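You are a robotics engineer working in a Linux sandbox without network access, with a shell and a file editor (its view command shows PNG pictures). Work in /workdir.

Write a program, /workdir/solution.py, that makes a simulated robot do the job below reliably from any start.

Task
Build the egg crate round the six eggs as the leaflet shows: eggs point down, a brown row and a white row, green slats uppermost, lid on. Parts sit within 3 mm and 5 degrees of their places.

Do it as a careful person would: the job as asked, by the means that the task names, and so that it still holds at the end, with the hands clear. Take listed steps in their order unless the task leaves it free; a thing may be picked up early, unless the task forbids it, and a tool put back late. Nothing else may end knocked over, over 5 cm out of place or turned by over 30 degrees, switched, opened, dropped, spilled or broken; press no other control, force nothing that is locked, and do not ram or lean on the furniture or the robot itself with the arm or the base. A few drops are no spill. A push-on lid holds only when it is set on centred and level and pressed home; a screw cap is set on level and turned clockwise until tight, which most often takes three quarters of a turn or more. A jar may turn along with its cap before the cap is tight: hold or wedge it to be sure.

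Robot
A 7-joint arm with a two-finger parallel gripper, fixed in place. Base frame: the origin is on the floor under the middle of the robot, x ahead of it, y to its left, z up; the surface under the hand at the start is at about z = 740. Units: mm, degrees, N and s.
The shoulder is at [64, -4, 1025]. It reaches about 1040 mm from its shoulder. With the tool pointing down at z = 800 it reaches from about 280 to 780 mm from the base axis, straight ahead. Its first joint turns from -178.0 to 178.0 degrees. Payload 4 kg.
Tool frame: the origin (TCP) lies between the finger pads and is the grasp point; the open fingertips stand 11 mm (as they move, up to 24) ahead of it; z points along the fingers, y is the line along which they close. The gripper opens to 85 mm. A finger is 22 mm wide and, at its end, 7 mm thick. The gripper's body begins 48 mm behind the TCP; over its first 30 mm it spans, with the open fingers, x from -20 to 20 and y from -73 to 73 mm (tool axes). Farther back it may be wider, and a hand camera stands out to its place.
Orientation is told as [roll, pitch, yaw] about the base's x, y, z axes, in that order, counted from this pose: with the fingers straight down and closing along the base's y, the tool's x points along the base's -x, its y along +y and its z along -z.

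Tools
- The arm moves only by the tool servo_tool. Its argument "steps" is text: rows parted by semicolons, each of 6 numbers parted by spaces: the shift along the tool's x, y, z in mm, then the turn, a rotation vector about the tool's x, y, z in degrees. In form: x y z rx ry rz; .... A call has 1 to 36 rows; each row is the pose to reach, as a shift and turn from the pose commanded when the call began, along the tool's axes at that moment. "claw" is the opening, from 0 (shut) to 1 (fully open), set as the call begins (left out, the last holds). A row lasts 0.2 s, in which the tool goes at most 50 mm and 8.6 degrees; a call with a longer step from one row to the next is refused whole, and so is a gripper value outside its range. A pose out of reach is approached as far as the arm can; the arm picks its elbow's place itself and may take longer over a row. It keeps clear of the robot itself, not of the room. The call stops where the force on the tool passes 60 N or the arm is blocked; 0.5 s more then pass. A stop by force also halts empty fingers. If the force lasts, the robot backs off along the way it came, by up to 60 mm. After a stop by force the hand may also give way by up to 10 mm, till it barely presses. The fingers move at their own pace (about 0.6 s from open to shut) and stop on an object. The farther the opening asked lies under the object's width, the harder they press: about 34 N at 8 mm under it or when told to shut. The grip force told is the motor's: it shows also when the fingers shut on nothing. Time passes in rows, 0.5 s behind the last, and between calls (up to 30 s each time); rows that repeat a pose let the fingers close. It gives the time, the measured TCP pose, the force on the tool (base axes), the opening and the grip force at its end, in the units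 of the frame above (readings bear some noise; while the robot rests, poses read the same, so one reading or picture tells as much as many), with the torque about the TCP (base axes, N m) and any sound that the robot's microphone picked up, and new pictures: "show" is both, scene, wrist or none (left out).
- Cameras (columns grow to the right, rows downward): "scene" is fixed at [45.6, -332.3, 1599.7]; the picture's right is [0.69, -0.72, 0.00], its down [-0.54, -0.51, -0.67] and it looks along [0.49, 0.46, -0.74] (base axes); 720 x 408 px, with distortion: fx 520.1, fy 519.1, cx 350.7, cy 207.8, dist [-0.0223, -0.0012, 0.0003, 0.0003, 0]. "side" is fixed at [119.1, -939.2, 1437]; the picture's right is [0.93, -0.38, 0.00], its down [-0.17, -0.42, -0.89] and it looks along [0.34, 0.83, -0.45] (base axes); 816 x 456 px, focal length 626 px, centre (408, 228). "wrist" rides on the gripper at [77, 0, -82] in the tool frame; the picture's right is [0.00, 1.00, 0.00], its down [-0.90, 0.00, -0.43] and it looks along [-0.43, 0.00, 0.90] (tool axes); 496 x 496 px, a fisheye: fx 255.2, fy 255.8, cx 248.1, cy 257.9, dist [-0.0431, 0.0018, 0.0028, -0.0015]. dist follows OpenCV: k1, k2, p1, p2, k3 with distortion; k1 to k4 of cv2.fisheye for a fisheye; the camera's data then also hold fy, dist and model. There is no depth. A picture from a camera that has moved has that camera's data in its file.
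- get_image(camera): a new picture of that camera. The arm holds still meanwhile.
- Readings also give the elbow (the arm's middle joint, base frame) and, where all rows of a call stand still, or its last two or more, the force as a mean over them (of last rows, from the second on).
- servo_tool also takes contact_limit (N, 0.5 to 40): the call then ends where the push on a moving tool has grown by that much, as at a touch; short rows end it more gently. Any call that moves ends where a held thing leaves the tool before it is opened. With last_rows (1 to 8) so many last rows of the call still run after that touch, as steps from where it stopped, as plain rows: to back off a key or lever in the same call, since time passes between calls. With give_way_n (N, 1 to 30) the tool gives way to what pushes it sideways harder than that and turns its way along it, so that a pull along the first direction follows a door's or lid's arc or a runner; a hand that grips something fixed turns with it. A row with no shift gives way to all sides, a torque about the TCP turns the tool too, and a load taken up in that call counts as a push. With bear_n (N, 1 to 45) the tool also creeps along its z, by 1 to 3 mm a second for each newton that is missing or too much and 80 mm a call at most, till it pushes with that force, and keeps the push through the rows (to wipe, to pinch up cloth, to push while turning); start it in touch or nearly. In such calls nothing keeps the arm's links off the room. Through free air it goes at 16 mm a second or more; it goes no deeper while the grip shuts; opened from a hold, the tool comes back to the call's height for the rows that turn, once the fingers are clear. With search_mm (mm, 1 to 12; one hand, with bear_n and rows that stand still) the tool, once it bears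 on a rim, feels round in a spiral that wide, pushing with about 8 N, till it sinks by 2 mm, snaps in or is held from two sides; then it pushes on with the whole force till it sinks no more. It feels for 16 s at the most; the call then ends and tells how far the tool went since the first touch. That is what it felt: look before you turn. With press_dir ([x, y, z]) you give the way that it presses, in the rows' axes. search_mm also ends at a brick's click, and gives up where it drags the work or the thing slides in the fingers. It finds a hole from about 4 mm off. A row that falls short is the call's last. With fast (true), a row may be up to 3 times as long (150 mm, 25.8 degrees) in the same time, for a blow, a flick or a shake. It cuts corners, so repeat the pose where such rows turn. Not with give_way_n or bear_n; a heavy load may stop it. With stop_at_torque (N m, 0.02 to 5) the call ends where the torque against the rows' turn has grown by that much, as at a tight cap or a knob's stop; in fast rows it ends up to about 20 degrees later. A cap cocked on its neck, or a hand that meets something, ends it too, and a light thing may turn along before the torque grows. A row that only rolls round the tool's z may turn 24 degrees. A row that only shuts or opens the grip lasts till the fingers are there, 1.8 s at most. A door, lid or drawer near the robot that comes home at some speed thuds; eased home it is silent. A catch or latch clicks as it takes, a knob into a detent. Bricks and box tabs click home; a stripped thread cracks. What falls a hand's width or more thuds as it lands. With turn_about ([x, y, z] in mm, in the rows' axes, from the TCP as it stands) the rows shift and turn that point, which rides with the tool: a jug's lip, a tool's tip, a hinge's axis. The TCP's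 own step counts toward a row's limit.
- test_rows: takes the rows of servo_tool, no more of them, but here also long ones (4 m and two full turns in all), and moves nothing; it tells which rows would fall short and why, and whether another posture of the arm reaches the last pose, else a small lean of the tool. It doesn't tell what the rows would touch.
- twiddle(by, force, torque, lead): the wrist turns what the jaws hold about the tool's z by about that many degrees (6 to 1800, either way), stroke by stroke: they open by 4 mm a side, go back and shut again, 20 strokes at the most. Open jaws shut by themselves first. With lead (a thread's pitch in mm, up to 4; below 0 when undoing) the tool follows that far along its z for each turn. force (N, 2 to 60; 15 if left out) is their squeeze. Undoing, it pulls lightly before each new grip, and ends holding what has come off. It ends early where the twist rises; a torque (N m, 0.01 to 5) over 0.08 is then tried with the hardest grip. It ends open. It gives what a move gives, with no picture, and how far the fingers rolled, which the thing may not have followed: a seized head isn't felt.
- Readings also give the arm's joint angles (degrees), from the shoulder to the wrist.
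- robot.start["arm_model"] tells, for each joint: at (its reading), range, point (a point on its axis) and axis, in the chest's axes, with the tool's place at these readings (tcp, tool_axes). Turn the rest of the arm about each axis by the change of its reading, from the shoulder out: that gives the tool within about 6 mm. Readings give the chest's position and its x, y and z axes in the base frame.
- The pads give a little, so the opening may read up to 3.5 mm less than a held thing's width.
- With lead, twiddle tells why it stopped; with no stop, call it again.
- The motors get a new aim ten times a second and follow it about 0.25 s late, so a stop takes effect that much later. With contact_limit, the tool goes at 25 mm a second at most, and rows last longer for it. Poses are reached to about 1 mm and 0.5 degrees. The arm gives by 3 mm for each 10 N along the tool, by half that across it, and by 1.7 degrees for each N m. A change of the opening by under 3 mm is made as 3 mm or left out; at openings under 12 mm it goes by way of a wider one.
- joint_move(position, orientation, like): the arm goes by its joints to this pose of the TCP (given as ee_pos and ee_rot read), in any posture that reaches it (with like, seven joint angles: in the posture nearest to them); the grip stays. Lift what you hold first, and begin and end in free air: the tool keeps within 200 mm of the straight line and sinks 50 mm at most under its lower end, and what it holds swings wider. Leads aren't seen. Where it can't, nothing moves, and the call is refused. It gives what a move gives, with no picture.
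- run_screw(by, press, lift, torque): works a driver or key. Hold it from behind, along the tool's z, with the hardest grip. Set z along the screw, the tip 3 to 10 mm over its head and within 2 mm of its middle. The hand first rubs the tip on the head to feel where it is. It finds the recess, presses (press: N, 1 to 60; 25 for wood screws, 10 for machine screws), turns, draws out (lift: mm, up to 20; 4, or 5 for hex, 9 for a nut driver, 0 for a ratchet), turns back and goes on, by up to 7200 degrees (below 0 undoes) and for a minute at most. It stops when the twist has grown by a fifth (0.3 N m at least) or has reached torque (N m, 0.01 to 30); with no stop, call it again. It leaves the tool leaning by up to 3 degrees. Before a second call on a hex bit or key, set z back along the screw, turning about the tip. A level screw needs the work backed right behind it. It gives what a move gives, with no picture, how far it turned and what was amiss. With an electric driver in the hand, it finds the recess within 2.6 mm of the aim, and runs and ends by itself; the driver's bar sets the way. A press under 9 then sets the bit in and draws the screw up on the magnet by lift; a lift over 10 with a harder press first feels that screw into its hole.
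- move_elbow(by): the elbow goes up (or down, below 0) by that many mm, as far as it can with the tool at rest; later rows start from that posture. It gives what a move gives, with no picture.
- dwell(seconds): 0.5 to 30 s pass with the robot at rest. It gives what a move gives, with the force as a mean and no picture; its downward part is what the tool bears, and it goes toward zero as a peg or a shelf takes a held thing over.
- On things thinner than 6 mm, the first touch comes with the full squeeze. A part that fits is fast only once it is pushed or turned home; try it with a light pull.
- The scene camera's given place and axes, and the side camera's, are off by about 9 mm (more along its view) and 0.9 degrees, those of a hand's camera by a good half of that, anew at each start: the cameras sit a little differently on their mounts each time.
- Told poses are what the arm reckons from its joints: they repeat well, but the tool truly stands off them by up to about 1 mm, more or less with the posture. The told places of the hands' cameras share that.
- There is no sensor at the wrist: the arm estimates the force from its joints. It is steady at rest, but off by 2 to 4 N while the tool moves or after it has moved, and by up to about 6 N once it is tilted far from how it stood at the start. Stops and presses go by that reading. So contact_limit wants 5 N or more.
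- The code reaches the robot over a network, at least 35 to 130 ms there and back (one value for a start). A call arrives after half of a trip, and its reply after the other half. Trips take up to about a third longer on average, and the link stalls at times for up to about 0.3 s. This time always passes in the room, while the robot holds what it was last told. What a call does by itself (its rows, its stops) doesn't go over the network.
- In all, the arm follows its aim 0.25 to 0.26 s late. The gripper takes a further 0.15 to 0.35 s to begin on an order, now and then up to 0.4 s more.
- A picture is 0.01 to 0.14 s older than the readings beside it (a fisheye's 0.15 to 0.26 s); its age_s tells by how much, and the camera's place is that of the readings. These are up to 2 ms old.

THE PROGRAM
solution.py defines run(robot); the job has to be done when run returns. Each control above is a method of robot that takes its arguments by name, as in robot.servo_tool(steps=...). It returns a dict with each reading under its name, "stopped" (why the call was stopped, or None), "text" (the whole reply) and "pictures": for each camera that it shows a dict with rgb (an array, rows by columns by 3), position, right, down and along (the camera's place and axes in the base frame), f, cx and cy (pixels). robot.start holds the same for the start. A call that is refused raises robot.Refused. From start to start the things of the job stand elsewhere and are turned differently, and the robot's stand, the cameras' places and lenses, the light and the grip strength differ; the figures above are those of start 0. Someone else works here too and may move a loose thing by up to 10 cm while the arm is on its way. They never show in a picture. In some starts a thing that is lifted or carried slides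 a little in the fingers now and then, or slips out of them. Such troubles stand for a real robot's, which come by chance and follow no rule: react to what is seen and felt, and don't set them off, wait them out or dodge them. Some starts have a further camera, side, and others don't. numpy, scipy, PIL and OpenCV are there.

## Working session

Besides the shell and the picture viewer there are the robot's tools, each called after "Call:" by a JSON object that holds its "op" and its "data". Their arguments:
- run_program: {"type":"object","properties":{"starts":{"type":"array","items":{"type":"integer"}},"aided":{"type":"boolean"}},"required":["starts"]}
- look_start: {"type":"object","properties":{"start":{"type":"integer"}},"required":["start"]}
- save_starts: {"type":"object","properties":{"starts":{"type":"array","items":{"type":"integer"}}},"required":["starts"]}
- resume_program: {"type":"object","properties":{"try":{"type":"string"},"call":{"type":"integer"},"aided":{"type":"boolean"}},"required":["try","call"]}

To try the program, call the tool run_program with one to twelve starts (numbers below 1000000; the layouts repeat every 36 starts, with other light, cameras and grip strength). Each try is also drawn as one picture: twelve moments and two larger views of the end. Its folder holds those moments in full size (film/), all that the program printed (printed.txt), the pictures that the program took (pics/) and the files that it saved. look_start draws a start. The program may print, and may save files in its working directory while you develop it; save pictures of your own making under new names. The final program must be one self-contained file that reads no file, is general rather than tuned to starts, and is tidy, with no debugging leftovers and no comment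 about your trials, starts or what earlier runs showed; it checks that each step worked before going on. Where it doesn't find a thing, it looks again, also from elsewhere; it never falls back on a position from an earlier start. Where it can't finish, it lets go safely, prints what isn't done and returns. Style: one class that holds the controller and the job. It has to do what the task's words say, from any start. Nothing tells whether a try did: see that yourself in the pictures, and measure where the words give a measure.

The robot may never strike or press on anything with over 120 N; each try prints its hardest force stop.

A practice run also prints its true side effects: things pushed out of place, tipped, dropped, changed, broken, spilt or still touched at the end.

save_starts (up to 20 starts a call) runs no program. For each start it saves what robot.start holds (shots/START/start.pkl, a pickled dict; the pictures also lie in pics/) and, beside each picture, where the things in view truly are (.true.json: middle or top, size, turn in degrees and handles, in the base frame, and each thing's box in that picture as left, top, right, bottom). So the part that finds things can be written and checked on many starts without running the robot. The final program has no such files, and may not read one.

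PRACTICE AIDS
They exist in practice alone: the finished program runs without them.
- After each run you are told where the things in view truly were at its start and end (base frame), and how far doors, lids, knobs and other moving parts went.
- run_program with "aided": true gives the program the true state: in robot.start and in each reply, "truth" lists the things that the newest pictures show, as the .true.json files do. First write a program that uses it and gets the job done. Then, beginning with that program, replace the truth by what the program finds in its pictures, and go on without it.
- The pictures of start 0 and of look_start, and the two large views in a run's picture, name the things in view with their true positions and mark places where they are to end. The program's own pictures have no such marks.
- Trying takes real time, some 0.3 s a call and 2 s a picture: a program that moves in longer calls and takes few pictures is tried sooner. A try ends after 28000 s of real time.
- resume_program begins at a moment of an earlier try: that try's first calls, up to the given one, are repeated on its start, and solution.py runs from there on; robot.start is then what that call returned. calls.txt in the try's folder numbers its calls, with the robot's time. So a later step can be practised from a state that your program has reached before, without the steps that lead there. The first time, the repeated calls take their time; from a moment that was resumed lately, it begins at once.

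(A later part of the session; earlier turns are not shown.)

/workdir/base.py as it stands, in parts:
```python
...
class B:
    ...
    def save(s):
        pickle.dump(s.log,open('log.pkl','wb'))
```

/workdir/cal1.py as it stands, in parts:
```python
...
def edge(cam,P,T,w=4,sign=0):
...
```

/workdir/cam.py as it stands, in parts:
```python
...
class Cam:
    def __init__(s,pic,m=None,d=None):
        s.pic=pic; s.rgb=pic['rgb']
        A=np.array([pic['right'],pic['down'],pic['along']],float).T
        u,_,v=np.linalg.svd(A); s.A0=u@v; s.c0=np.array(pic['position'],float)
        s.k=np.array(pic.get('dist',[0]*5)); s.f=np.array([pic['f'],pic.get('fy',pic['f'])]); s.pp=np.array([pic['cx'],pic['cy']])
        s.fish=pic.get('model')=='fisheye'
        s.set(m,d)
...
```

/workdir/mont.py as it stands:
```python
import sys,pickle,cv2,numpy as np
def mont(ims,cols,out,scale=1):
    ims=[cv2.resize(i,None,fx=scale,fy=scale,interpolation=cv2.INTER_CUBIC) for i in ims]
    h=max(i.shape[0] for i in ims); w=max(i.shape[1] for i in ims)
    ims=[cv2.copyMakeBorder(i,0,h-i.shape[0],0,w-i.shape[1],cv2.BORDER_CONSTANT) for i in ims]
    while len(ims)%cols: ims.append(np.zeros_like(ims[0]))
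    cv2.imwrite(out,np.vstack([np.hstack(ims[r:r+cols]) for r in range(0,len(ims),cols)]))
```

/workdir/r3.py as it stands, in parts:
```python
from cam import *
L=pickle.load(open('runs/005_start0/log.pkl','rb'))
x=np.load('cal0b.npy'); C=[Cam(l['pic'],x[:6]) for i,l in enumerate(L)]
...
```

View /workdir/v/m.png

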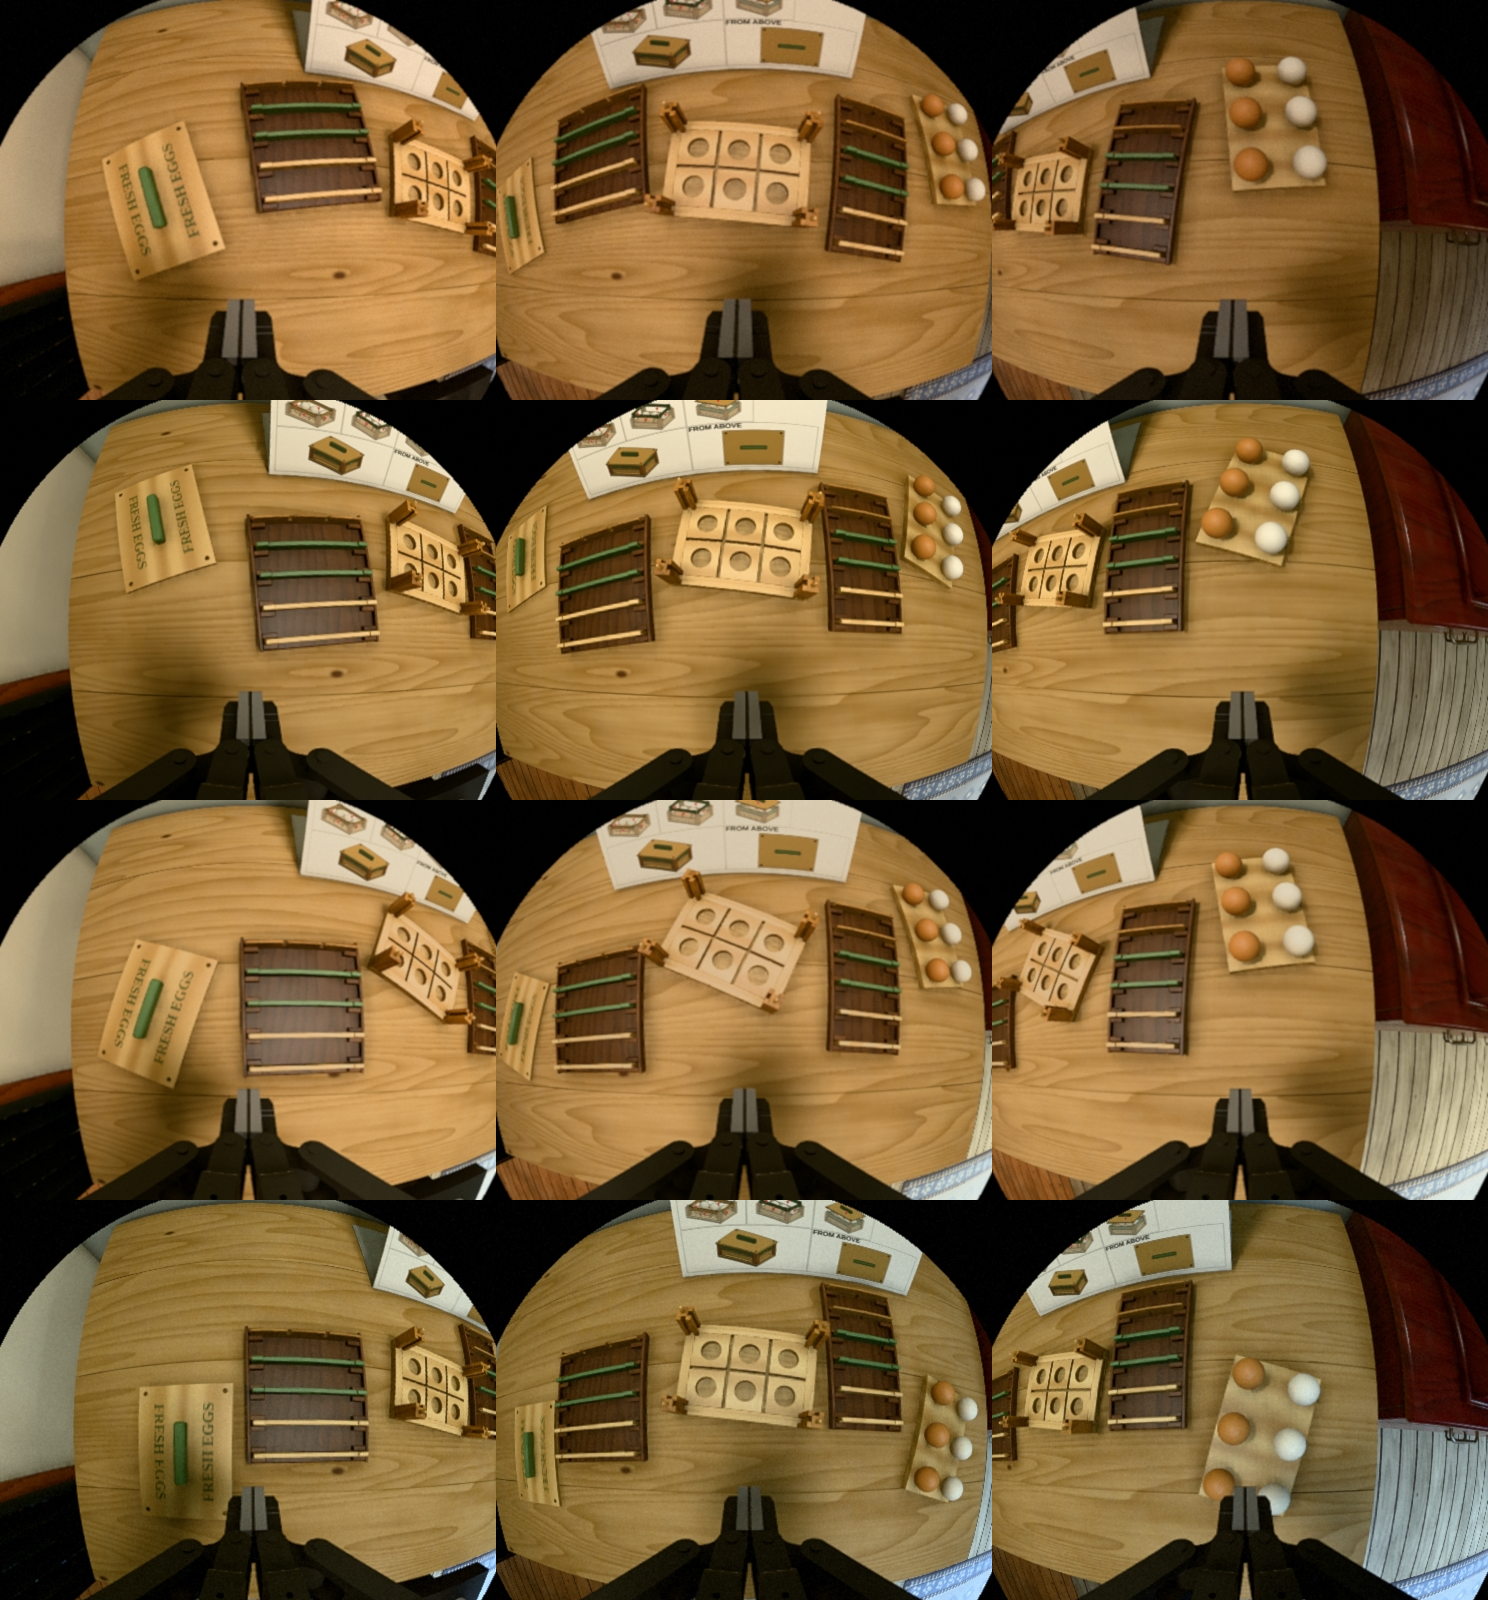

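```bash
mkdir -p /workdir/src; cd /workdir; cat > src/a_core.py <<'E'
"""Builds the egg crate: dividers, eggs, plain slats, green slats, lid.

Everything is found with the hand camera, by fitting the edges of box models
to its pictures. Lengths are in mm, angles in degrees, poses are 4 x 4 matrices.
"""
from itertools import product
from types import SimpleNamespace as Record

import cv2
import numpy as np
from scipy.spatial.transform import Rotation

# ---------------------------------------------------------------- poses


def shift(x=0.0, y=0.0, z=0.0):
    pose = np.eye(4)
    pose[:3, 3] = x, y, z
    return pose


def turn(x=0.0, y=0.0, z=0.0):
    """The pose of a rotation vector."""
    pose = np.eye(4)
    pose[:3, :3] = cv2.Rodrigues(np.radians([float(x), float(y), float(z)]))[0]
    return pose


def step_pose(six):
    return shift(*six[:3]) @ turn(*six[3:])


def step_between(a, b):
    """The shift and rotation vector, in a's axes, that lead from a to b."""
    d = inv(a) @ b
    return np.r_[d[:3, 3], Rotation.from_matrix(d[:3, :3]).as_rotvec(degrees=True)]


def inv(pose):
    out = np.eye(4)
    out[:3, :3] = pose[:3, :3].T
    out[:3, 3] = -pose[:3, :3].T @ pose[:3, 3]
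    return out


def carry(pose, points):
    return np.asarray(points, float) @ pose[:3, :3].T + pose[:3, 3]


def heading(pose):
    return np.degrees(np.arctan2(pose[1, 0], pose[0, 0]))


def wrap(angle, period=360.0):
    return (angle + period / 2) % period - period / 2


def norm(vectors):
    return np.linalg.norm(vectors, axis=-1)


# ---------------------------------------------------------------- models

# How the top of a box looks against what lies beside it; BLANK has no edges.
BLANK, ANY, LIGHT, DARK, GREEN = range(5)


def mirrored(rows, axes=(0, 1)):
    """Boxes (x0, x1, y0, y1, z0, z1, tone) together with their mirror images."""
    rows = [list(row) for row in rows]
    for axis in axes:
        i = 2 * axis
        rows += [r[:i] + [-r[i + 1], -r[i]] + r[i + 2:] for r in rows if r[i] != -r[i + 1]]
    return rows


def make_model(rows, rings=(), spacing=4.0):
    """Points on the outer edges of a set of boxes and on rings (x, y, z, radius, tone).

    Each point has its tangent, the level direction away from the face that it
    bounds (out) and that face's tone.
    """
    rows = np.array(rows, float).reshape(-1, 7)
    low, high = rows[:, 0:6:2], rows[:, 1:6:2]
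    axes = np.eye(3)
    found = []
    for lo, hi, tone in zip(low, high, rows[:, 6]):
        for a, s, t in product(range(3), (-1, 1), (-1, 1)):
            b, c = ((1, 2), (0, 2), (0, 1))[a]
            length = hi[a] - lo[a]
            if tone == BLANK or length < 3:
                continue
            n = max(2, round(length / spacing))
            p = np.tile(lo, (n, 1))
            p[:, a] += length * (np.arange(n) + 0.5) / n
            p[:, b], p[:, c] = (lo, hi)[s > 0][b], (lo, hi)[t > 0][c]
            for i, j in ((1, 1), (1, -1), (-1, 1)):
                probe = (p + 0.2 * (i * s * axes[b] + j * t * axes[c]))[:, None]
                p = p[~((probe > low - 0.01) & (probe < high + 0.01)).all(2).any(1)]
            top = c == 2 and t > 0
            found += [np.r_[q, axes[a], s * axes[b], t * axes[c], tone if top else ANY, top] for q in p]
    for x, y, z, radius, tone in rings:
        n = max(10, round(2 * np.pi * radius / spacing))
        for angle in 2 * np.pi * np.arange(n) / n:
            r = np.array([np.cos(angle), np.sin(angle), 0])
            found.append(np.r_[[x, y, z] + radius * r, -r[1], r[0], 0, -r, axes[2], tone, True])
    found = np.array(found).reshape(-1, 14)
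    return Record(low=low, high=high, points=found[:, 0:3], tangent=found[:, 3:6], out=found[:, 6:9],
                  up=found[:, 9:12], tone=found[:, 12].astype(int), top=found[:, 13] > 0)


def some_edges(model, keep):
    return Record(**{k: v if k in ('low', 'high') else v[keep] for k, v in vars(model).items()})


def hidden(points, eye, solids):
    """Which points are hidden from the eye by the solids, given as (model, pose)."""
    out = np.zeros(len(points), bool)
    for model, pose in solids:
        back = inv(pose)
        start = carry(back, points)[:, None]
        ray = carry(back, eye) - start + 1e-9
        a, b = (model.low - start) / ray, (model.high - start) / ray
        enter, leave = np.minimum(a, b).max(2), np.maximum(a, b).min(2)
        out |= ((enter < leave) & (leave > 0) & (enter < 1)).any(1)
    return out


# ---------------------------------------------------------------- pictures


def project(view, points):
    """Pixels of points given in the fisheye camera's axes."""
    r = np.hypot(points[..., 0], points[..., 1]) + 1e-9
    t = np.arctan2(r, points[..., 2])
    k, s = view.dist, t * t
    bent = t * (1 + s * (k[0] + s * (k[1] + s * (k[2] + s * k[3]))))
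    return points[..., :2] * (bent / r)[..., None] * view.focal + view.centre


def sample(image, pixels):
    return cv2.remap(image, pixels.astype(np.float32), None, cv2.INTER_LINEAR)


def in_picture(view, pixels, margin=6):
    height, width = view.image.shape[:2]
    return norm(pixels - [width / 2, height / 2]) < min(height, width) / 2 - margin


def contrasts(change, mean):
    """Edge strength for each tone, from the colour change toward a face and the mean colour."""
    level = mean.mean(-1) + 15
    light = change.mean(-1) / level
    share = change / (mean + 15)
    green = 1.5 * (share[..., 1] - share[..., 0])
    either = norm(change) / np.sqrt(3) / level
    return {ANY: either, LIGHT: either * (light > 0), DARK: either * (light < 0),
            GREEN: np.maximum(green, 0)}


def edge_tracks(view, model, in_camera, solids, reach):
    """For the model's visible edge points, the edge strength along a short track across the edge."""
    points = carry(in_camera, model.points)
    pixels = project(view, points)
    along = project(view, carry(in_camera, model.points + 0.1 * model.tangent)) - pixels
    scale = norm(along)
    along /= scale[:, None] + 1e-9
    across = along[:, ::-1] * [1, -1]
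    outward = project(view, carry(in_camera, model.points + 0.1 * model.out)) - pixels
    across *= np.where((across * outward).sum(1) > 0, -1, 1)[:, None]
    lifted = carry(in_camera, model.points + 0.15 * (model.out + model.up))
    keep = in_picture(view, pixels, reach + 3) & (scale > 0.03 * view.focal[0] / norm(points))
    keep[keep] = ~hidden(lifted[keep], np.zeros(3), [(model, in_camera)] + solids)
    index = np.flatnonzero(keep)
    offsets = np.arange(-reach - 1, reach + 1.1, 0.5)
    strength = np.zeros((len(index), len(offsets) - 2))
    if len(index):
        track = pixels[index, None] + offsets[:, None] * across[index, None]
        colour = sum(sample(view.image, track + s * along[index, None]) for s in (-1, 0, 1)) / 3
        change, mean = colour[:, 2:] - colour[:, :-2], (colour[:, 2:] + colour[:, :-2]) / 2
        for tone, values in contrasts(change, (mean + mean.mean(1, keepdims=True)) / 2).items():
            rows = model.tone[index] == tone
            strength[rows] = values[rows]
    return Record(view=view, index=index, points=model.points[index], pixels=pixels[index],
                  across=across[index], offsets=offsets[1:-1], strength=strength)


def best_edges(tracks, spread):
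    """For each track the offset of the likeliest edge, and how much it is to be trusted."""
    s = tracks.strength
    mid, left, right = s[:, 1:-1], s[:, :-2], s[:, 2:]
    offsets = tracks.offsets[1:-1]
    peak = (mid >= left) & (mid > right)
    merit = peak * np.tanh(mid / 0.25) * np.exp(-0.5 * (offsets / spread) ** 2)
    rows, best = np.arange(len(s)), merit.argmax(1)
    a, b, c = left[rows, best], mid[rows, best], right[rows, best]
    offset = offsets[best] + 0.25 * (a - c) / np.minimum(a - 2 * b + c, -1e-9) * peak[rows, best]
    return offset, np.clip((b - 0.025) / 0.08, 0, 1) * peak[rows, best]


def fit(scene, looseness, spreads=(3, 2, 1.5, 1, 1)):
    """Fits numbers so that model edges lie on picture edges.

    scene(numbers) lists (view, model, pose in the camera, solids in the camera);
    looseness says how far each number may be expected to lie from zero. Returns
    the numbers, their standard errors and, for each entry of the scene, the
    share of its visible edge points that found an edge and their count.
    """
    looseness = np.array(looseness, float)
    numbers = np.zeros(len(looseness))
    for spread in spreads:
        tracks = [edge_tracks(*entry, reach=int(2 * spread + 1)) for entry in scene(numbers)]
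        edges = [best_edges(t, spread) for t in tracks]
        target, trust = (np.concatenate(column) for column in zip(*edges))

        def offsets(x):
            return np.concatenate([((project(t.view, carry(entry[2], t.points)) - t.pixels) * t.across).sum(1)
                                   for t, entry in zip(tracks, scene(x))])

        slope = np.array([offsets(numbers + 0.01 * e) / 0.01 for e in np.eye(len(numbers))]).T
        change = np.zeros(len(numbers))
        for scale in (1.0, 0.6, 0.4, 0.4):
            weight = trust / (1 + ((target - slope @ change) / (scale * spread)) ** 2) ** 2
            normal = (slope.T * weight) @ slope + np.diag(looseness ** -2)
            change = np.linalg.solve(normal, (slope.T * weight) @ target - numbers / looseness ** 2)
        numbers = numbers + change
    hits = np.split(trust * (np.abs(target - slope @ change) < 0.8), np.cumsum([len(t.index) for t in tracks])[:-1])
    return Record(numbers=numbers, errors=np.sqrt(np.diag(np.linalg.inv(normal))),
                  shares=[h.sum() / max(len(h), 1) for h in hits], counts=[len(h) for h in hits])


def search(shots, model, guess, span, yaws, cell):
    """Slides and turns a level model over the table; returns its best pose and that pose's score.

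    shots lists (view, camera pose, solids that hide the table in it). The
    pictures are laid flat at each height at which the model has top edges.
    """
    model = some_edges(model, model.top)
    half = int(span / cell) + 1
    margin = int(norm(model.points[:, :2]).max() / cell) + 2
    line = np.arange(-half - margin, half + margin + 1) * cell
    grid = np.stack(np.meshgrid(guess[0, 3] + line, guess[1, 3] + line, [0.0], indexing='ij'), -1)[:, :, 0]
    layers, maps = {}, {}

    def layer(height):
        if height not in layers:
            layers[height] = []
            points = grid + [0, 0, guess[2, 3] + height]
            for view, camera, solids in shots:
                local = carry(inv(camera), points)
                pixels = project(view, local)
                flat = cv2.GaussianBlur(sample(view.image, pixels), (0, 0), 0.6)
                coarse = points[::4, ::4]
                free = ~hidden(coarse.reshape(-1, 3), camera[:3, 3], solids).reshape(coarse.shape[:2])
                free = np.kron(free, np.ones((4, 4), bool))[:len(line), :len(line)]
                weight = (in_picture(view, pixels) & free) * (norm(local) / 300) ** -4
                layers[height].append((flat, np.gradient(flat, axis=(0, 1)), weight.astype(np.float32)))
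        return layers[height]

    def evidence(height, sector, tone):
        if (height, sector, tone) not in maps:
            angle = sector * np.pi / 8
            total, weights = 0, 1e-6
            for flat, (dx, dy), weight in layer(height):
                change = -np.float32(np.cos(angle)) * dx - np.float32(np.sin(angle)) * dy
                sideways = np.float32(np.sin(angle)) * dx - np.float32(np.cos(angle)) * dy
                strength = contrasts(change, flat)[tone] - 0.7 * contrasts(sideways, flat)[ANY]
                total = total + weight * np.tanh(np.maximum(strength, 0) / 0.12)
                weights = weights + weight
            mean = (total / weights).astype(np.float32)
            maps[height, sector, tone] = mean - cv2.blur(mean, (15, 15))
        return maps[height, sector, tone]

    best = (-np.inf, guess)
    size = 2 * half + 1
    for yaw in yaws:
        spin = turn(z=heading(guess) + yaw)
        cells = np.rint(carry(spin, model.points)[:, :2] / cell).astype(int) + margin
        out = carry(spin, model.out)
        sectors = np.rint(np.arctan2(out[:, 1], out[:, 0]) * 8 / np.pi).astype(int) % 16
        score = np.zeros((size, size), np.float32)
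        for (i, j), height, sector, tone in zip(cells, model.points[:, 2], sectors, model.tone):
            score += evidence(height, sector, tone)[i:i + size, j:j + size]
        i, j = np.unravel_index(score.argmax(), score.shape)
        if score[i, j] / len(cells) > best[0]:
            place = guess[:3, 3] + [(i - half) * cell, (j - half) * cell, 0]
            best = (score[i, j] / len(cells), shift(*place) @ spin)
    return best[1], best[0]


E
cat > src/b_models.py <<'E'
# ---------------------------------------------------------------- the kit
# Each thing's origin lies in the middle of its underside, x along its length.

TABLE = 740.0
SEAT, FLOOR, POST_TOP, PEG_TOP = 8.0, 18.0, 80.0, 93.0
CELLS = [(x, y) for x in (-56, 0, 56) for y in (-28, 28)]
PEGS = [(x, y) for x in (-90.5, 90.5) for y in (-62.5, 62.5)]
RACK_PITCH = 44.0

FRAME = make_model(mirrored([
    (-98, 98, -70, 70, 0, SEAT, ANY),
    (-98, 98, 56, 70, SEAT, FLOOR, LIGHT), (84, 98, -56, 56, SEAT, FLOOR, LIGHT),
    (-25.7, 25.7, 2.3, 56, SEAT, FLOOR, LIGHT), (30.3, 84, 2.3, 56, SEAT, FLOOR, LIGHT),
    (83, 98, 55, 70, FLOOR, POST_TOP, ANY), (78, 83, 63.4, 70, FLOOR, POST_TOP, ANY),
    (91.4, 98, 50, 55, FLOOR, POST_TOP, ANY), (78, 84.6, 50, 55, FLOOR, POST_TOP, ANY),
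    (78, 83, 55, 56.6, FLOOR, POST_TOP, ANY), (88, 93, 60, 65, POST_TOP, PEG_TOP, BLANK),
]), [(x, y, FLOOR, 15, LIGHT) for x, y in CELLS])

LID = make_model([(-102, 102, -74, 74, 0, 6, ANY), (-45, 45, -8, 8, 6, 28, GREEN)],
                 [(x, y, 6, 3.7, LIGHT) for x, y in PEGS])


def slat_boxes(length, tone):
    ear = length / 2 - 14
    return mirrored([(-ear, ear, -3, 3, 4, 26, tone), (ear, length / 2, -3, 3, 0, 30, tone)])


def long_divider_boxes():
    return mirrored([(-83, 83, -2, 2, 0, 14, LIGHT), (-25.5, 25.5, -2, 2, 14, 28, LIGHT),
                     (30.5, 83, -2, 2, 14, 28, LIGHT)])


def cross_divider_boxes():
    return mirrored([(-55, 55, -2, 2, 14, 28, LIGHT), (2.5, 55, -2, 2, 0, 14, LIGHT)])


def rack_boxes(length, slots):
    """A rack; its origin lies under the first slot, and the others follow along y."""
    rail, end = length / 2 + 4, RACK_PITCH * (slots - 1) + 14
    return mirrored([(-rail, rail, -14, end, 0, SEAT, DARK), (rail, rail + 5, -14, end, 0, 20, DARK)], (0,))


def moved(rows, y, z):
    return [(r[0], r[1], r[2] + y, r[3] + y, r[4] + z, r[5] + z, r[6]) for r in rows]


def hand_model(opening):
    """The fingers and the gripper's body, in the tool's axes, a little too large."""
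    w = opening / 2
    return make_model(mirrored([(-13, 13, w - 0.5, w + 9, -25, 26, BLANK), (-16, 16, w - 0.5, w + 17, -25, 17, BLANK),
                                (-22, 22, 0, w + 32, -40, -16, BLANK), (-22, 22, 0, 78, -80, -28, BLANK)], (1,)))


E
cat > dev.py <<'E'
import os; os.environ['OMP_NUM_THREADS']='1'
import pickle,json,glob,time
exec(open('/workdir/src/a_core.py').read()); exec(open('/workdir/src/b_models.py').read())
from mont import mont
np.set_printoptions(suppress=True,linewidth=170,precision=2)
DOWN=np.diag([-1.,1,-1,1])
def tool_of(pos,rpy):
    T=np.eye(4); T[:3,:3]=Rotation.from_euler('xyz',rpy,degrees=True).as_matrix(); T=T@DOWN; T[:3,3]=pos; return T
def mkview(pic,l=None):
    told=np.eye(4); A=np.array([pic['right'],pic['down'],pic['along']],float).T; u,_,v=np.linalg.svd(A); told[:3,:3]=u@v; told[:3,3]=pic['position']
    v=Record(image=cv2.GaussianBlur(pic['rgb'].astype(np.float32),(0,0),0.6),rgb=pic['rgb'],told=told,dist=np.array(pic['dist']),focal=np.array([pic['f'],pic['fy']]),centre=np.array([pic['cx'],pic['cy']]))
    if l: v.tool=tool_of(l['ee_pos'],l['ee_rot']); v.opening=l['grip']
    return v
def loadlog(p): return [mkview(l['pic'],l) for l in pickle.load(open(p+'/log.pkl','rb'))]
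def truth(i):
    th={}
    for f in glob.glob(f'/workdir/shots/{i}/pics/*.true.json'):
        for t in json.load(open(f))['things']: th[(t['name'],tuple(t['centre']))]=t
    return list(th.values())
def overlay(entries,scale=3,crop=None,spread=1):
    view=entries[0][0]
    im=cv2.resize(np.ascontiguousarray(view.rgb[...,::-1]),None,fx=scale,fy=scale,interpolation=cv2.INTER_CUBIC)
    allp=[]
    for e in entries:
        t=edge_tracks(*e,reach=3)
        if not len(t.index): continue
        o,w=best_edges(t,spread); allp.append(t.pixels)
        for p,oo,ww in zip(t.pixels,o,w):
            c=(0,255,0) if ww>0.5 and abs(oo)<0.8 else (255,128,0) if ww>0.5 else (0,0,255)
            cv2.circle(im,tuple(np.rint(((p+0.5)*scale-0.5)*16).astype(int)),20,c,-1,cv2.LINE_AA,4)
    if crop is None and allp:
        p=np.concatenate(allp); lo=np.maximum(p.min(0)-12,0); hi=p.max(0)+12; crop=(lo[0],lo[1],hi[0],hi[1])
    if crop is None: return im
    x0,y0,x1,y1=(int(c*scale) for c in crop)
    return im[y0:y1,x0:x1]
E
cat > t1.py <<'E'
from dev import *
def rackmodel(long):
    L=165 if long else 109
    parts=[slat_boxes(L,LIGHT)]*2+[slat_boxes(L,GREEN)]*2+([long_divider_boxes()] if long else [cross_divider_boxes()]*2)
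    return make_model(rack_boxes(L,len(parts))+sum((moved(p,44*i,8) for i,p in enumerate(parts)),[]),spacing=8)
for s in range(1,7):
    V=loadlog(f'runs/007_start{s}')
    shots=[(v,v.told,[(hand_model(0),v.tool)]) for v in V]
    th=truth(s)
    for name,m,g,span,yaws,tn in (('frame',FRAME,shift(620,240,740)@turn(z=-90),170,np.arange(-45,45.1,2.5),'egg crate frame'),
        ('long',rackmodel(1),shift(520,470,740)@turn(z=-90),170,np.arange(-30,30.1,2),'long slat'),
        ('short',rackmodel(0),shift(520,30,740)@turn(z=-90),170,np.arange(-30,30.1,2),'short slat'),
        ('lid',LID,shift(620,700,740),220,np.arange(-90,90,3),None)):
        t0=time.time(); p,sc=search(shots,m,g,span,yaws,2.5)
        tt=sorted([t['centre']+[t['yaw']] for t in th if t['name']==tn])
        print(s,name,p[:2,3],round(heading(p),1),'score %.2f'%sc,'t %.1f'%(time.time()-t0),tt[:1],len(m.points),m.top.sum())
E
python3 t1.py
```

```text
1 frame [610. 240.] -95.0 score 0.25 t 1.0 [[610.0, 238.0, 786.0, -96.0]] 1300 588
1 long [572.5 460. ] -84.0 score 0.30 t 3.5 [[575.0, 456.0, 763.0, -83.0]] 788 408
1 short [502.5  52.5] -96.0 score 0.30 t 4.1 [[505.0, 52.0, 763.0, -98.0]] 706 370
1 lid [572.5 695. ] 18.0 score 0.40 t 1.9 [] 476 268
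2 frame [650.  232.5] -97.5 score 0.47 t 1.1 [[652.0, 232.0, 786.0, -98.0]] 1300 588
2 long [517.5 457.5] -84.0 score 0.34 t 3.0 [[519.0, 455.0, 763.0, -85.0]] 788 408
2 short [537.5  37.5] -90.0 score 0.31 t 3.9 [[540.0, 45.0, 763.0, -90.0]] 706 370
2 lid [705. 700.] 15.0 score 0.47 t 1.9 [] 476 268
3 frame [647.5 250. ] -115.0 score 0.16 t 1.0 [[655.0, 249.0, 786.0, -115.0]] 1300 588
3 long [475. 475.] -88.0 score 0.19 t 3.0 [[478.0, 475.0, 763.0, -89.0]] 788 408
3 short [505.  35.] -92.0 score 0.17 t 3.3 [[508.0, 43.0, 763.0, -92.0]] 706 370
3 lid [560. 695.] -21.0 score 0.22 t 2.0 [] 476 268
4 frame [635.  237.5] -90.0 score 0.40 t 1.0 [[639.0, 242.0, 786.0, -90.0]] 1300 588
4 long [485. 475.] -94.0 score 0.32 t 3.2 [[486.0, 478.0, 763.0, -94.0]] 788 408
4 short [560.  15.] -88.0 score 0.29 t 3.4 [[562.0, 24.0, 763.0, -88.0]] 706 370
4 lid [600.  692.5] -9.0 score 0.31 t 1.8 [] 476 268
5 frame [605.  227.5] -97.5 score 0.28 t 1.0 [[606.0, 230.0, 786.0, -97.0]] 1300 588
5 long [492.5 472.5] -88.0 score 0.26 t 3.3 [[490.0, 474.0, 763.0, -89.0]] 788 408
5 short [540.  35.] -90.0 score 0.24 t 3.9 [[540.0, 45.0, 763.0, -90.0]] 706 370
5 lid [617.5 480. ] -90.0 score 0.20 t 2.0 [] 476 268
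6 frame [665.  232.5] -100.0 score 0.47 t 1.0 [[665.0, 231.0, 786.0, -99.0]] 1300 588
6 long [432.5 462.5] -86.0 score 0.35 t 3.4 [[434.0, 455.0, 763.0, -85.0]] 788 408
6 short [500.  20.] -86.0 score 0.35 t 3.8 [[500.0, 22.0, 763.0, -86.0]] 706 370
6 lid [632.5 700. ] -3.0 score 0.47 t 1.8 [] 476 268
```

```bash
cd /workdir; cat > t2.py <<'E'
from dev import *
V=loadlog('runs/005_start0')
nom=np.mean([step_between(v.tool,v.told) for v in V],0); print('nominal',nom, np.std([step_between(v.tool,v.told) for v in V],0))
hand=hand_model(0)
m0=np.load('cal0b.npy')[:6]
F0=shift(569.6,217.4,740)@turn(z=-88.3)
def calib(idx,m0,F0,spreads=(3,2,1.5,1,1)):
    def scene(x):
        out=[]
        for i in idx:
            cam=inv(V[i].told@step_pose(m0+x[:6])); F=F0@step_pose([*x[6:9],0,0,x[9]])
            out.append((V[i],FRAME,cam@F,[(hand,cam@V[i].tool)]))
        return out
    t0=time.time(); r=fit(scene,[10,10,10,1,1,1,10,10,3,3],spreads)
    print(idx if len(idx)<8 else 'all',m0+r.numbers[:6],r.numbers[6:],'err',r.errors,np.mean(r.shares).round(2),'%.1fs'%(time.time()-t0))
    return r,scene
r,scene=calib(list(range(2,24)),m0,F0)
S=scene(r.numbers); m1=m0+r.numbers[:6]; np.save('m0.npy',m1)
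mont([overlay([S[i-2]],2.6) for i in (3,9,12,21)],2,'v/m.png')
for idx in ([3,5,7],[3,5,17,13],[11,14,17,16],[3,5,17,13,16]): calib(idx,m0,F0)
for e in S:
    r=fit(lambda x:[(e[0],e[1],e[2]@step_pose(x),e[3])],[2,2,2,1,1,1],(1.5,1,1)); r2=fit(lambda x:[(e[0],e[1],e[2]@step_pose([*x[:3],0,0,x[3]]),e[3])],[2,2,2,1],(1.5,1,1))
    print(r.numbers,r2.numbers,np.round(r.shares,2),r.counts)
E
python3 t2.py
```

```text
nominal [ 76.87   0.03 -82.73 -19.98 -20.01  88.46] [0.4  0.19 0.21 0.03 0.04 0.03]
all [-7.17 -1.04 10.94  0.15 -0.35 -0.52] [ 0.06  0.04  0.64 -0.05] err [0.06 0.07 0.06 0.02 0.02 0.02 0.04 0.02 0.06 0.03] 0.84 1.3s
[3, 5, 7] [-7.43 -1.32 11.33  0.15 -0.3  -0.42] [ 0.01  0.02  0.15 -0.03] err [1.2  1.27 2.6  0.07 0.4  0.84 1.32 0.29 2.87 0.93] 0.84 0.2s
[3, 5, 17, 13] [-7.47 -0.7  10.34  0.2  -0.3  -0.28] [-0.19  0.08  1.17 -0.23] err [0.47 0.19 0.32 0.05 0.16 0.37 0.57 0.14 0.31 0.4 ] 0.83 0.3s
[11, 14, 17, 16] [-7.07 -0.93 11.13  0.24 -0.37 -0.22] [-0.53  0.07  0.43 -0.34] err [0.32 0.21 0.25 0.05 0.1  0.25 0.38 0.09 0.26 0.27] 0.85 0.3s
[3, 5, 17, 13, 16] [-7.53 -0.69 10.22  0.2  -0.27 -0.33] [-0.11  0.05  1.22 -0.17] err [0.26 0.17 0.21 0.04 0.09 0.23 0.34 0.08 0.21 0.24] 0.82 0.3s
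[ 0.04  0.06 -0.   -0.07 -0.1   0.02] [-0.01  0.09  0.09  0.03] [0.88] [927]
[ 0.28 -0.1  -0.08 -0.08 -0.06  0.01] [ 0.22 -0.03  0.05  0.01] [0.91] [664]
[ 0.16 -0.27 -0.44 -0.14  0.13 -0.03] [ 0.23 -0.17 -0.28 -0.01] [0.86] [574]
[ 0.08  0.14  0.08 -0.31 -0.05  0.19] [0.03 0.43 0.03 0.12] [0.82] [475]
[-0.54 -0.08  0.18 -0.03  0.27  0.  ] [-0.46  0.04  0.22  0.07] [0.86] [675]
[-0.05 -0.16 -0.26  0.01 -0.08  0.1 ] [-0.09 -0.18 -0.31  0.09] [0.9] [795]
[-0.07 -0.11 -0.05 -0.04 -0.06  0.04] [-0.09 -0.09 -0.05  0.03] [0.89] [731]
[ 0.01 -0.04  0.09 -0.1  -0.13  0.08] [0.   0.03 0.17 0.03] [0.85] [783]
[-0.04 -0.24 -0.12 -0.03 -0.14  0.09] [-0.05 -0.19 -0.06  0.03] [0.85] [900]
[ 0.02  0.    0.13 -0.25  0.    0.07] [ 0.04  0.19 -0.05  0.09] [0.77] [438]
[ 0.07  0.08  0.01 -0.09 -0.07  0.04] [0.05 0.15 0.08 0.03] [0.87] [727]
[ 0.03  0.24 -0.06 -0.06 -0.15  0.11] [ 0.01  0.27 -0.04  0.08] [0.79] [435]
[-0.21 -0.05  0.3  -0.01 -0.02 -0.05] [-0.22 -0.04  0.33 -0.05] [0.9] [613]
[-0.04 -0.26 -0.51 -0.18  0.01 -0.03] [-0.04 -0.17 -0.42 -0.04] [0.88] [827]
[-0.04 -0.32 -0.62 -0.29 -0.03  0.03] [-0.02 -0.2  -0.41 -0.03] [0.87] [697]
[-0.15  0.16 -0.09 -0.03 -0.03 -0.02] [-0.14  0.17 -0.08 -0.01] [0.9] [932]
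[-0.13  0.   -0.04 -0.23 -0.01  0.03] [-0.12  0.15  0.02  0.05] [0.95] [604]
[-0.48 -0.56 -0.29 -0.15 -0.02  0.07] [-0.47 -0.48 -0.24  0.07] [0.92] [787]
[ 0.15 -0.1  -0.11 -0.04 -0.04  0.  ] [ 0.16 -0.09 -0.1   0.02] [0.93] [699]
[ 0.19 -0.06 -0.01 -0.12 -0.11 -0.01] [ 0.2  -0.02 -0.06  0.04] [0.83] [796]
[ 0.17  0.11  0.18 -0.06 -0.05  0.  ] [0.18 0.17 0.09 0.03] [0.81] [614]
[ 0.02 -0.22  0.35 -0.19 -0.05 -0.03] [ 0.04 -0.15  0.25  0.02] [0.82] [598]
```

View /workdir/v/m.png

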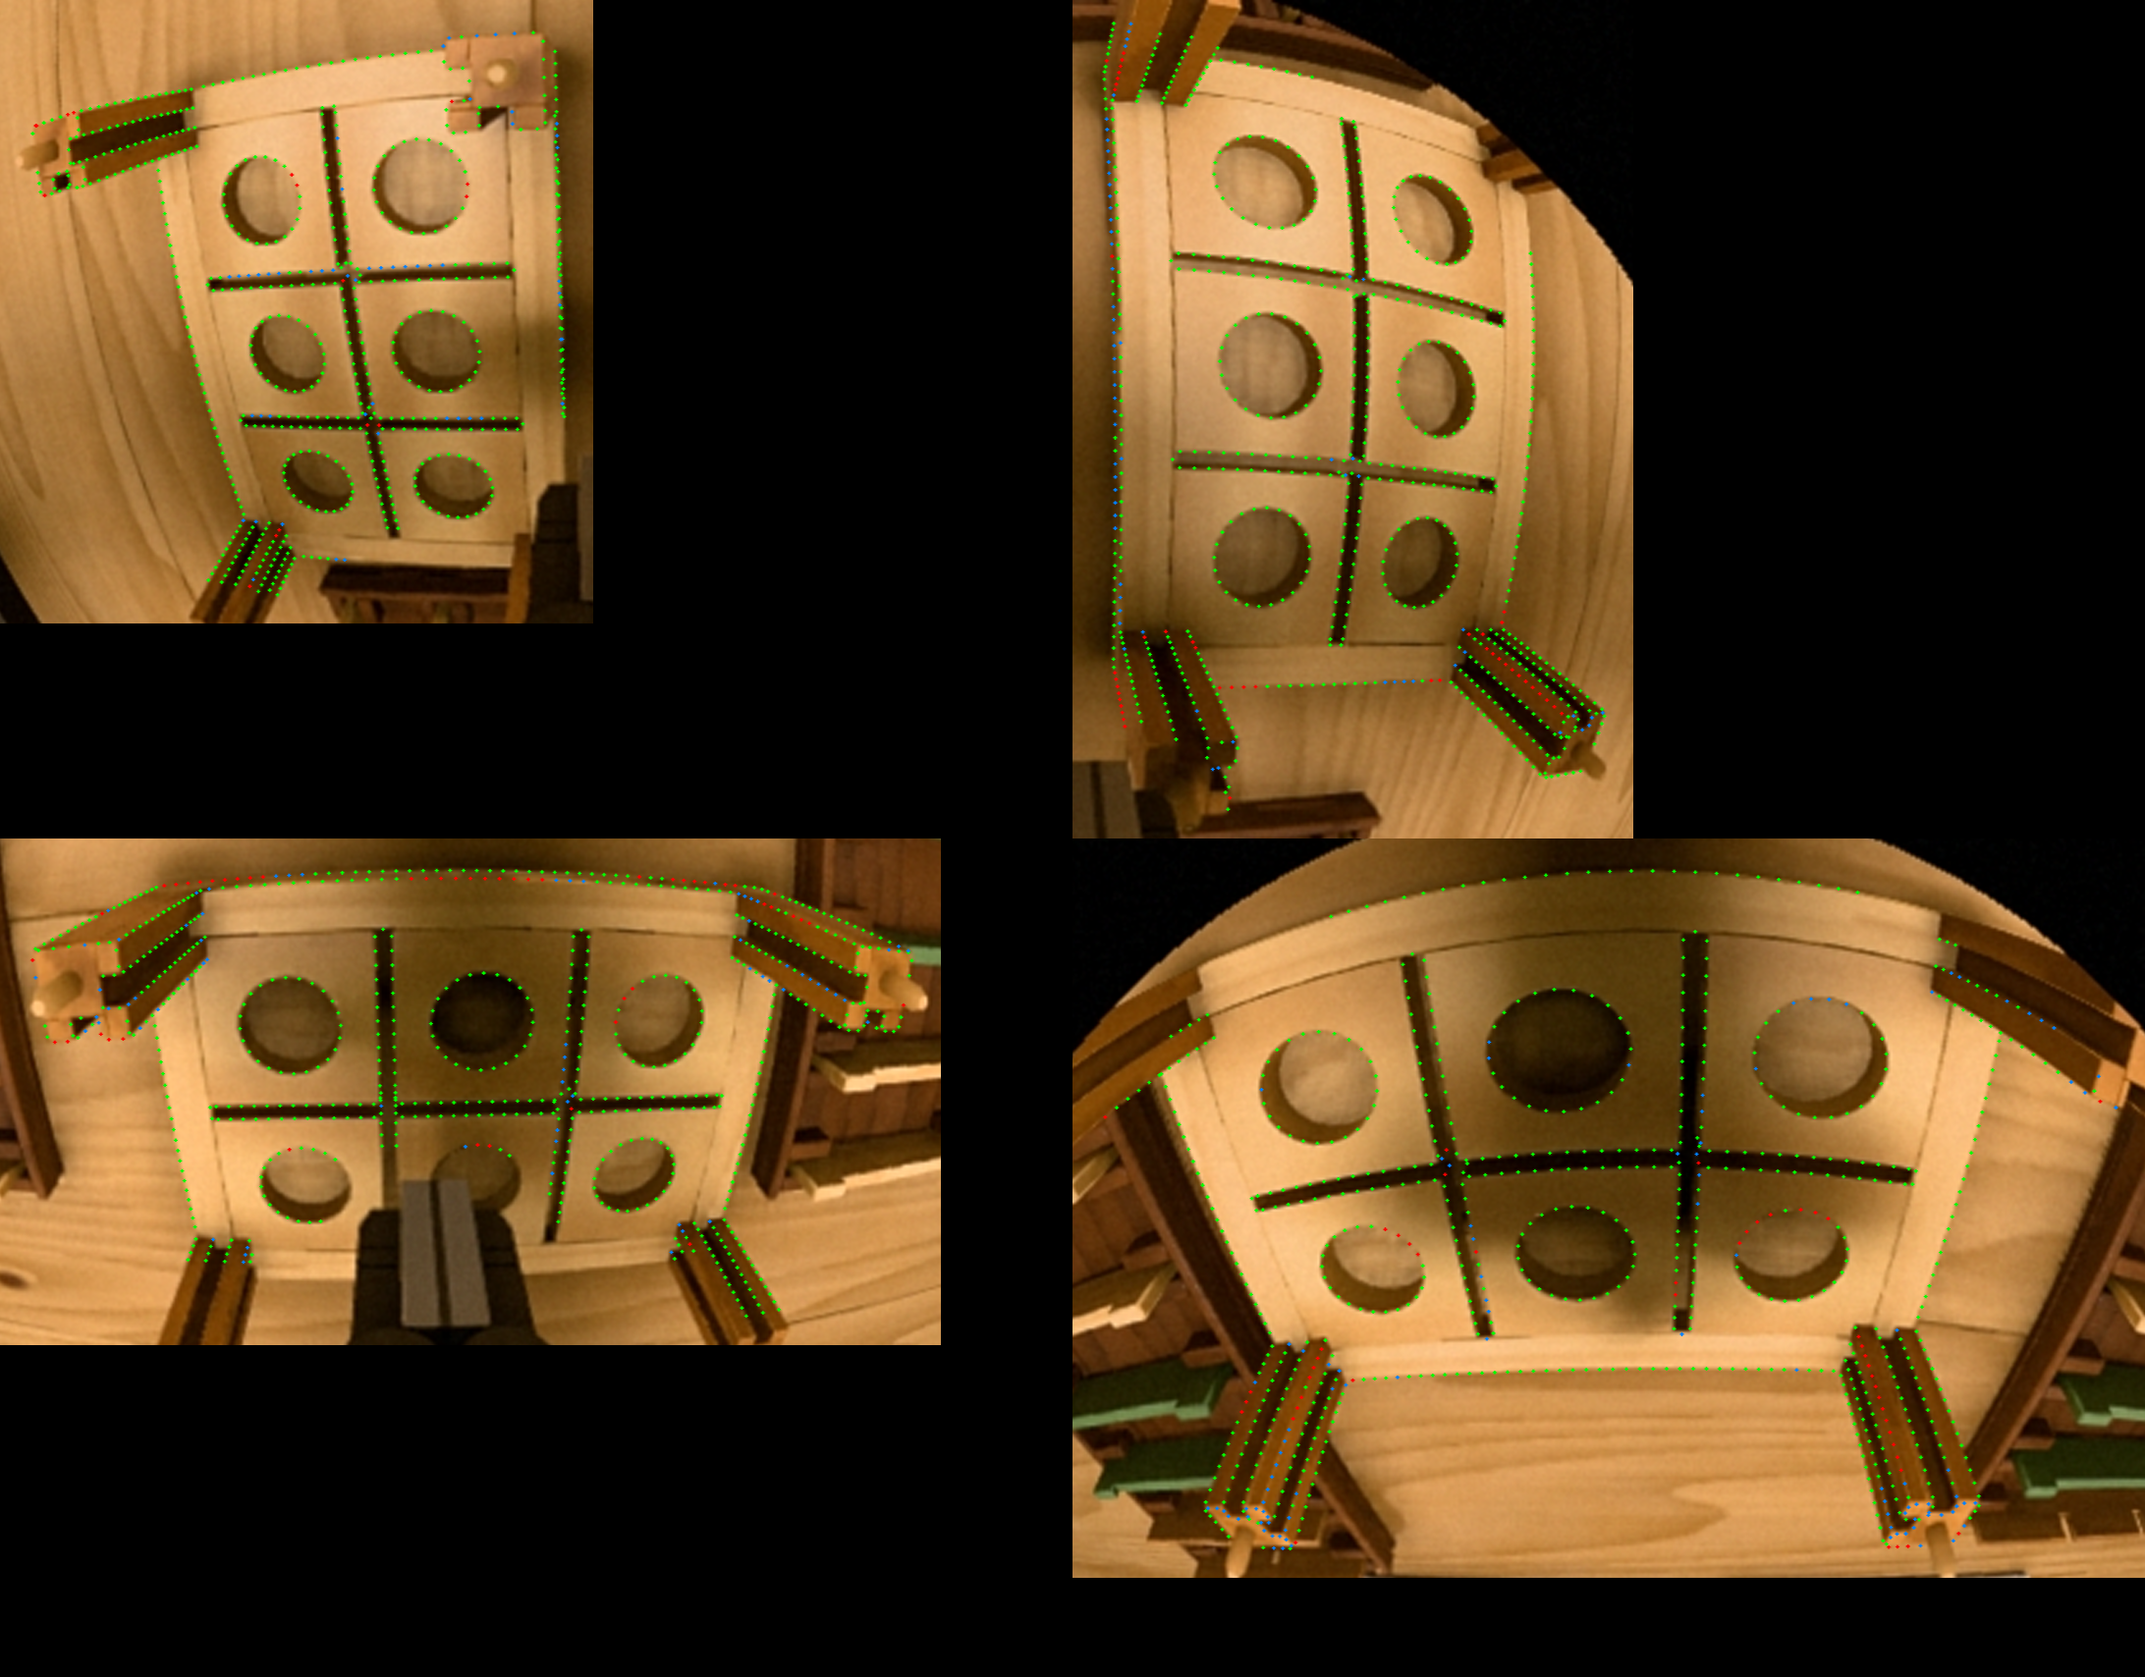

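```bash
cd /workdir; cat > t3.py <<'E'
from dev import *
V=loadlog('runs/005_start0')
for i in (0,1,2,3,5,7,9,10,13,20,21,25,30,34,42): v=V[i]; print(i,step_between(v.tool,v.told), v.tool[:3,3], v.told[:3,3]-v.tool[:3,3]-v.tool[:3,:3]@[77,0,-82])
hand=hand_model(0)
m0=np.load('m0.npy'); F0=shift(569.6,217.4,740.6)@turn(z=-88.35)
idx=list(range(2,24))
P=[]
for i in idx:
    cam=inv(V[i].told@step_pose(m0)); T=cam@F0; sol=[(hand,cam@V[i].tool)]
    r=fit(lambda x:[(V[i],FRAME,T@step_pose(x),sol)],[2,2,2,1,1,1],(1.5,1,1)); P.append((V[i],T@step_pose(r.numbers),sol))
# residual per edge group
from collections import defaultdict
G=defaultdict(list)
for v,T,sol in P:
    t=edge_tracks(v,FRAME,T,sol,5); o,w=best_edges(t,2)
    for k,i in enumerate(t.index):
        if w[k]<0.7: continue
        p=FRAME.points[i]; a=int(np.abs(FRAME.tangent[i]).argmax()); 
        ring=np.abs(FRAME.out[i]).max()<0.9999 or min(abs(np.hypot(p[0]-x,p[1]-y)-15) for x,y in CELLS)<1e-3
        key=('ring',) if ring else (a,)+tuple(round(abs(p[j]),1) for j in range(3) if j!=a)
        d=[FRAME.out[i],FRAME.up[i]]
        J=[((project(v,carry(T,p+0.1*e))-t.pixels[k])@t.across[k])/0.1 for e in d]
        G[key].append((J[0],J[1],o[k]))
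for key in sorted(G,key=str):
    A=np.array(G[key]); w=np.ones(len(A))
    for _ in range(8):
        x=np.linalg.solve((A[:,:2].T*w)@A[:,:2]+np.eye(2)*.1,(A[:,:2].T*w)@A[:,2]); r=A[:,2]-A[:,:2]@x; w=1/(1+(r/.4)**2)**2
    print(key,len(A),'out %.2f up %.2f'%tuple(x),'mad %.2f'%np.median(abs(r)))
E
python3 t3.py
```

```text
0 [ 76.8   -0.23 -82.7  -19.92 -20.03  88.46] [619.9 237.4 929.5] [ 0.2  -0.23  0.7 ]
1 [ 76.6    0.37 -82.7  -19.93 -20.03  88.48] [649.8 236.6 879.9] [0.4  0.37 0.7 ]
2 [ 77.01   0.07 -83.07 -19.99 -20.05  88.47] [649.9 237.4 879.9] [0.04 0.05 1.07]
3 [ 76.84   0.08 -83.07 -20.03 -20.05  88.46] [650.2 237.1 879.7] [ 0.08 -0.16  1.07]
5 [ 77.1    0.17 -82.6  -20.   -19.96  88.52] [649.6 237.6 879.5] [ 0.1  -0.17  0.6 ]
7 [ 76.96   0.09 -82.63 -19.93 -20.04  88.47] [650.1 237.3 879.4] [-0.09  0.04  0.63]
9 [ 76.7   -0.12 -82.8  -19.97 -19.96  88.52] [649.8 297.3 861.4] [0.12 0.3  0.8 ]
10 [ 77.51  -0.1  -82.57 -20.   -20.    88.48] [649.4 277.8 874.5] [ 0.1  -0.29  0.71]
13 [ 77.34   0.18 -82.44 -20.02 -19.87  88.54] [609.9 237.4 875.2] [ 0.17 -0.18  0.53]
20 [ 76.38  -0.13 -82.77 -19.97 -19.99  88.42] [650.2 236.9 899.8] [ 0.32 -0.13  0.93]
21 [ 76.36  -0.26 -82.54 -19.97 -19.99  88.44] [600.  237.6 870.2] [ 0.28 -0.26  0.79]
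25 [ 76.17   0.1  -82.75 -19.96 -20.06  88.43] [539.6 464.6 829.4] [0.25 0.1  1.09]
30 [ 76.98   0.01 -82.77 -19.96 -20.06  88.49] [540.6 463.2 819.8] [ 0.01 -0.02  0.77]
34 [ 77.71   0.38 -82.24 -20.02 -20.02  88.43] [560.2 639.7 850.2] [0.37 0.33 0.68]
42 [ 76.61   0.2  -83.17 -19.95 -20.05  88.51] [767.3  53.9 809.1] [ 0.23 -0.38  1.17]
('ring',) 2453 out -0.10 up -0.01 mad 0.14
(0, np.float64(2.3), np.float64(18.0)) 1486 out 0.01 up 0.26 mad 0.17
(0, np.float64(50.0), np.float64(80.0)) 154 out 0.04 up -0.35 mad 0.24
(0, np.float64(55.0), np.float64(80.0)) 85 out 0.12 up -0.37 mad 0.27
(0, np.float64(56.0), np.float64(18.0)) 68 out 0.29 up -0.49 mad 0.20
(0, np.float64(56.6), np.float64(80.0)) 93 out 0.08 up -0.23 mad 0.19
(0, np.float64(63.4), np.float64(80.0)) 91 out 0.18 up -0.45 mad 0.24
(0, np.float64(70.0), np.float64(0.0)) 490 out -0.05 up -0.68 mad 0.47
(0, np.float64(70.0), np.float64(18.0)) 1227 out 0.03 up -0.18 mad 0.16
(0, np.float64(70.0), np.float64(80.0)) 193 out -0.13 up -0.35 mad 0.21
(1, np.float64(25.7), np.float64(18.0)) 934 out -0.03 up 0.26 mad 0.18
(1, np.float64(30.3), np.float64(18.0)) 946 out -0.18 up -0.14 mad 0.18
(1, np.float64(78.0), np.float64(80.0)) 172 out -0.03 up -0.46 mad 0.22
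(1, np.float64(83.0), np.float64(80.0)) 89 out -0.04 up -0.45 mad 0.24
(1, np.float64(84.0), np.float64(18.0)) 73 out 0.04 up -0.09 mad 0.25
(1, np.float64(84.6), np.float64(80.0)) 86 out 0.15 up -0.37 mad 0.25
(1, np.float64(91.4), np.float64(80.0)) 89 out -0.17 up -0.80 mad 0.26
(1, np.float64(98.0), np.float64(18.0)) 697 out 0.01 up -0.00 mad 0.11
(1, np.float64(98.0), np.float64(80.0)) 154 out -0.04 up -0.22 mad 0.24
(2, np.float64(25.7), np.float64(2.3)) 76 out -0.09 up -0.51 mad 0.33
(2, np.float64(30.3), np.float64(2.3)) 91 out -0.11 up -0.49 mad 0.61
(2, np.float64(78.0), np.float64(50.0)) 700 out -0.13 up -0.26 mad 0.39
(2, np.float64(78.0), np.float64(56.6)) 730 out -0.15 up 0.12 mad 0.21
(2, np.float64(78.0), np.float64(63.4)) 701 out -0.23 up 0.18 mad 0.22
(2, np.float64(78.0), np.float64(70.0)) 600 out -0.37 up -0.11 mad 0.19
(2, np.float64(84.6), np.float64(50.0)) 517 out 0.08 up -0.02 mad 0.15
(2, np.float64(91.4), np.float64(50.0)) 554 out 0.08 up -0.33 mad 0.22
(2, np.float64(98.0), np.float64(50.0)) 465 out -0.18 up -0.16 mad 0.15
(2, np.float64(98.0), np.float64(70.0)) 249 out -0.18 up 0.03 mad 0.23
```

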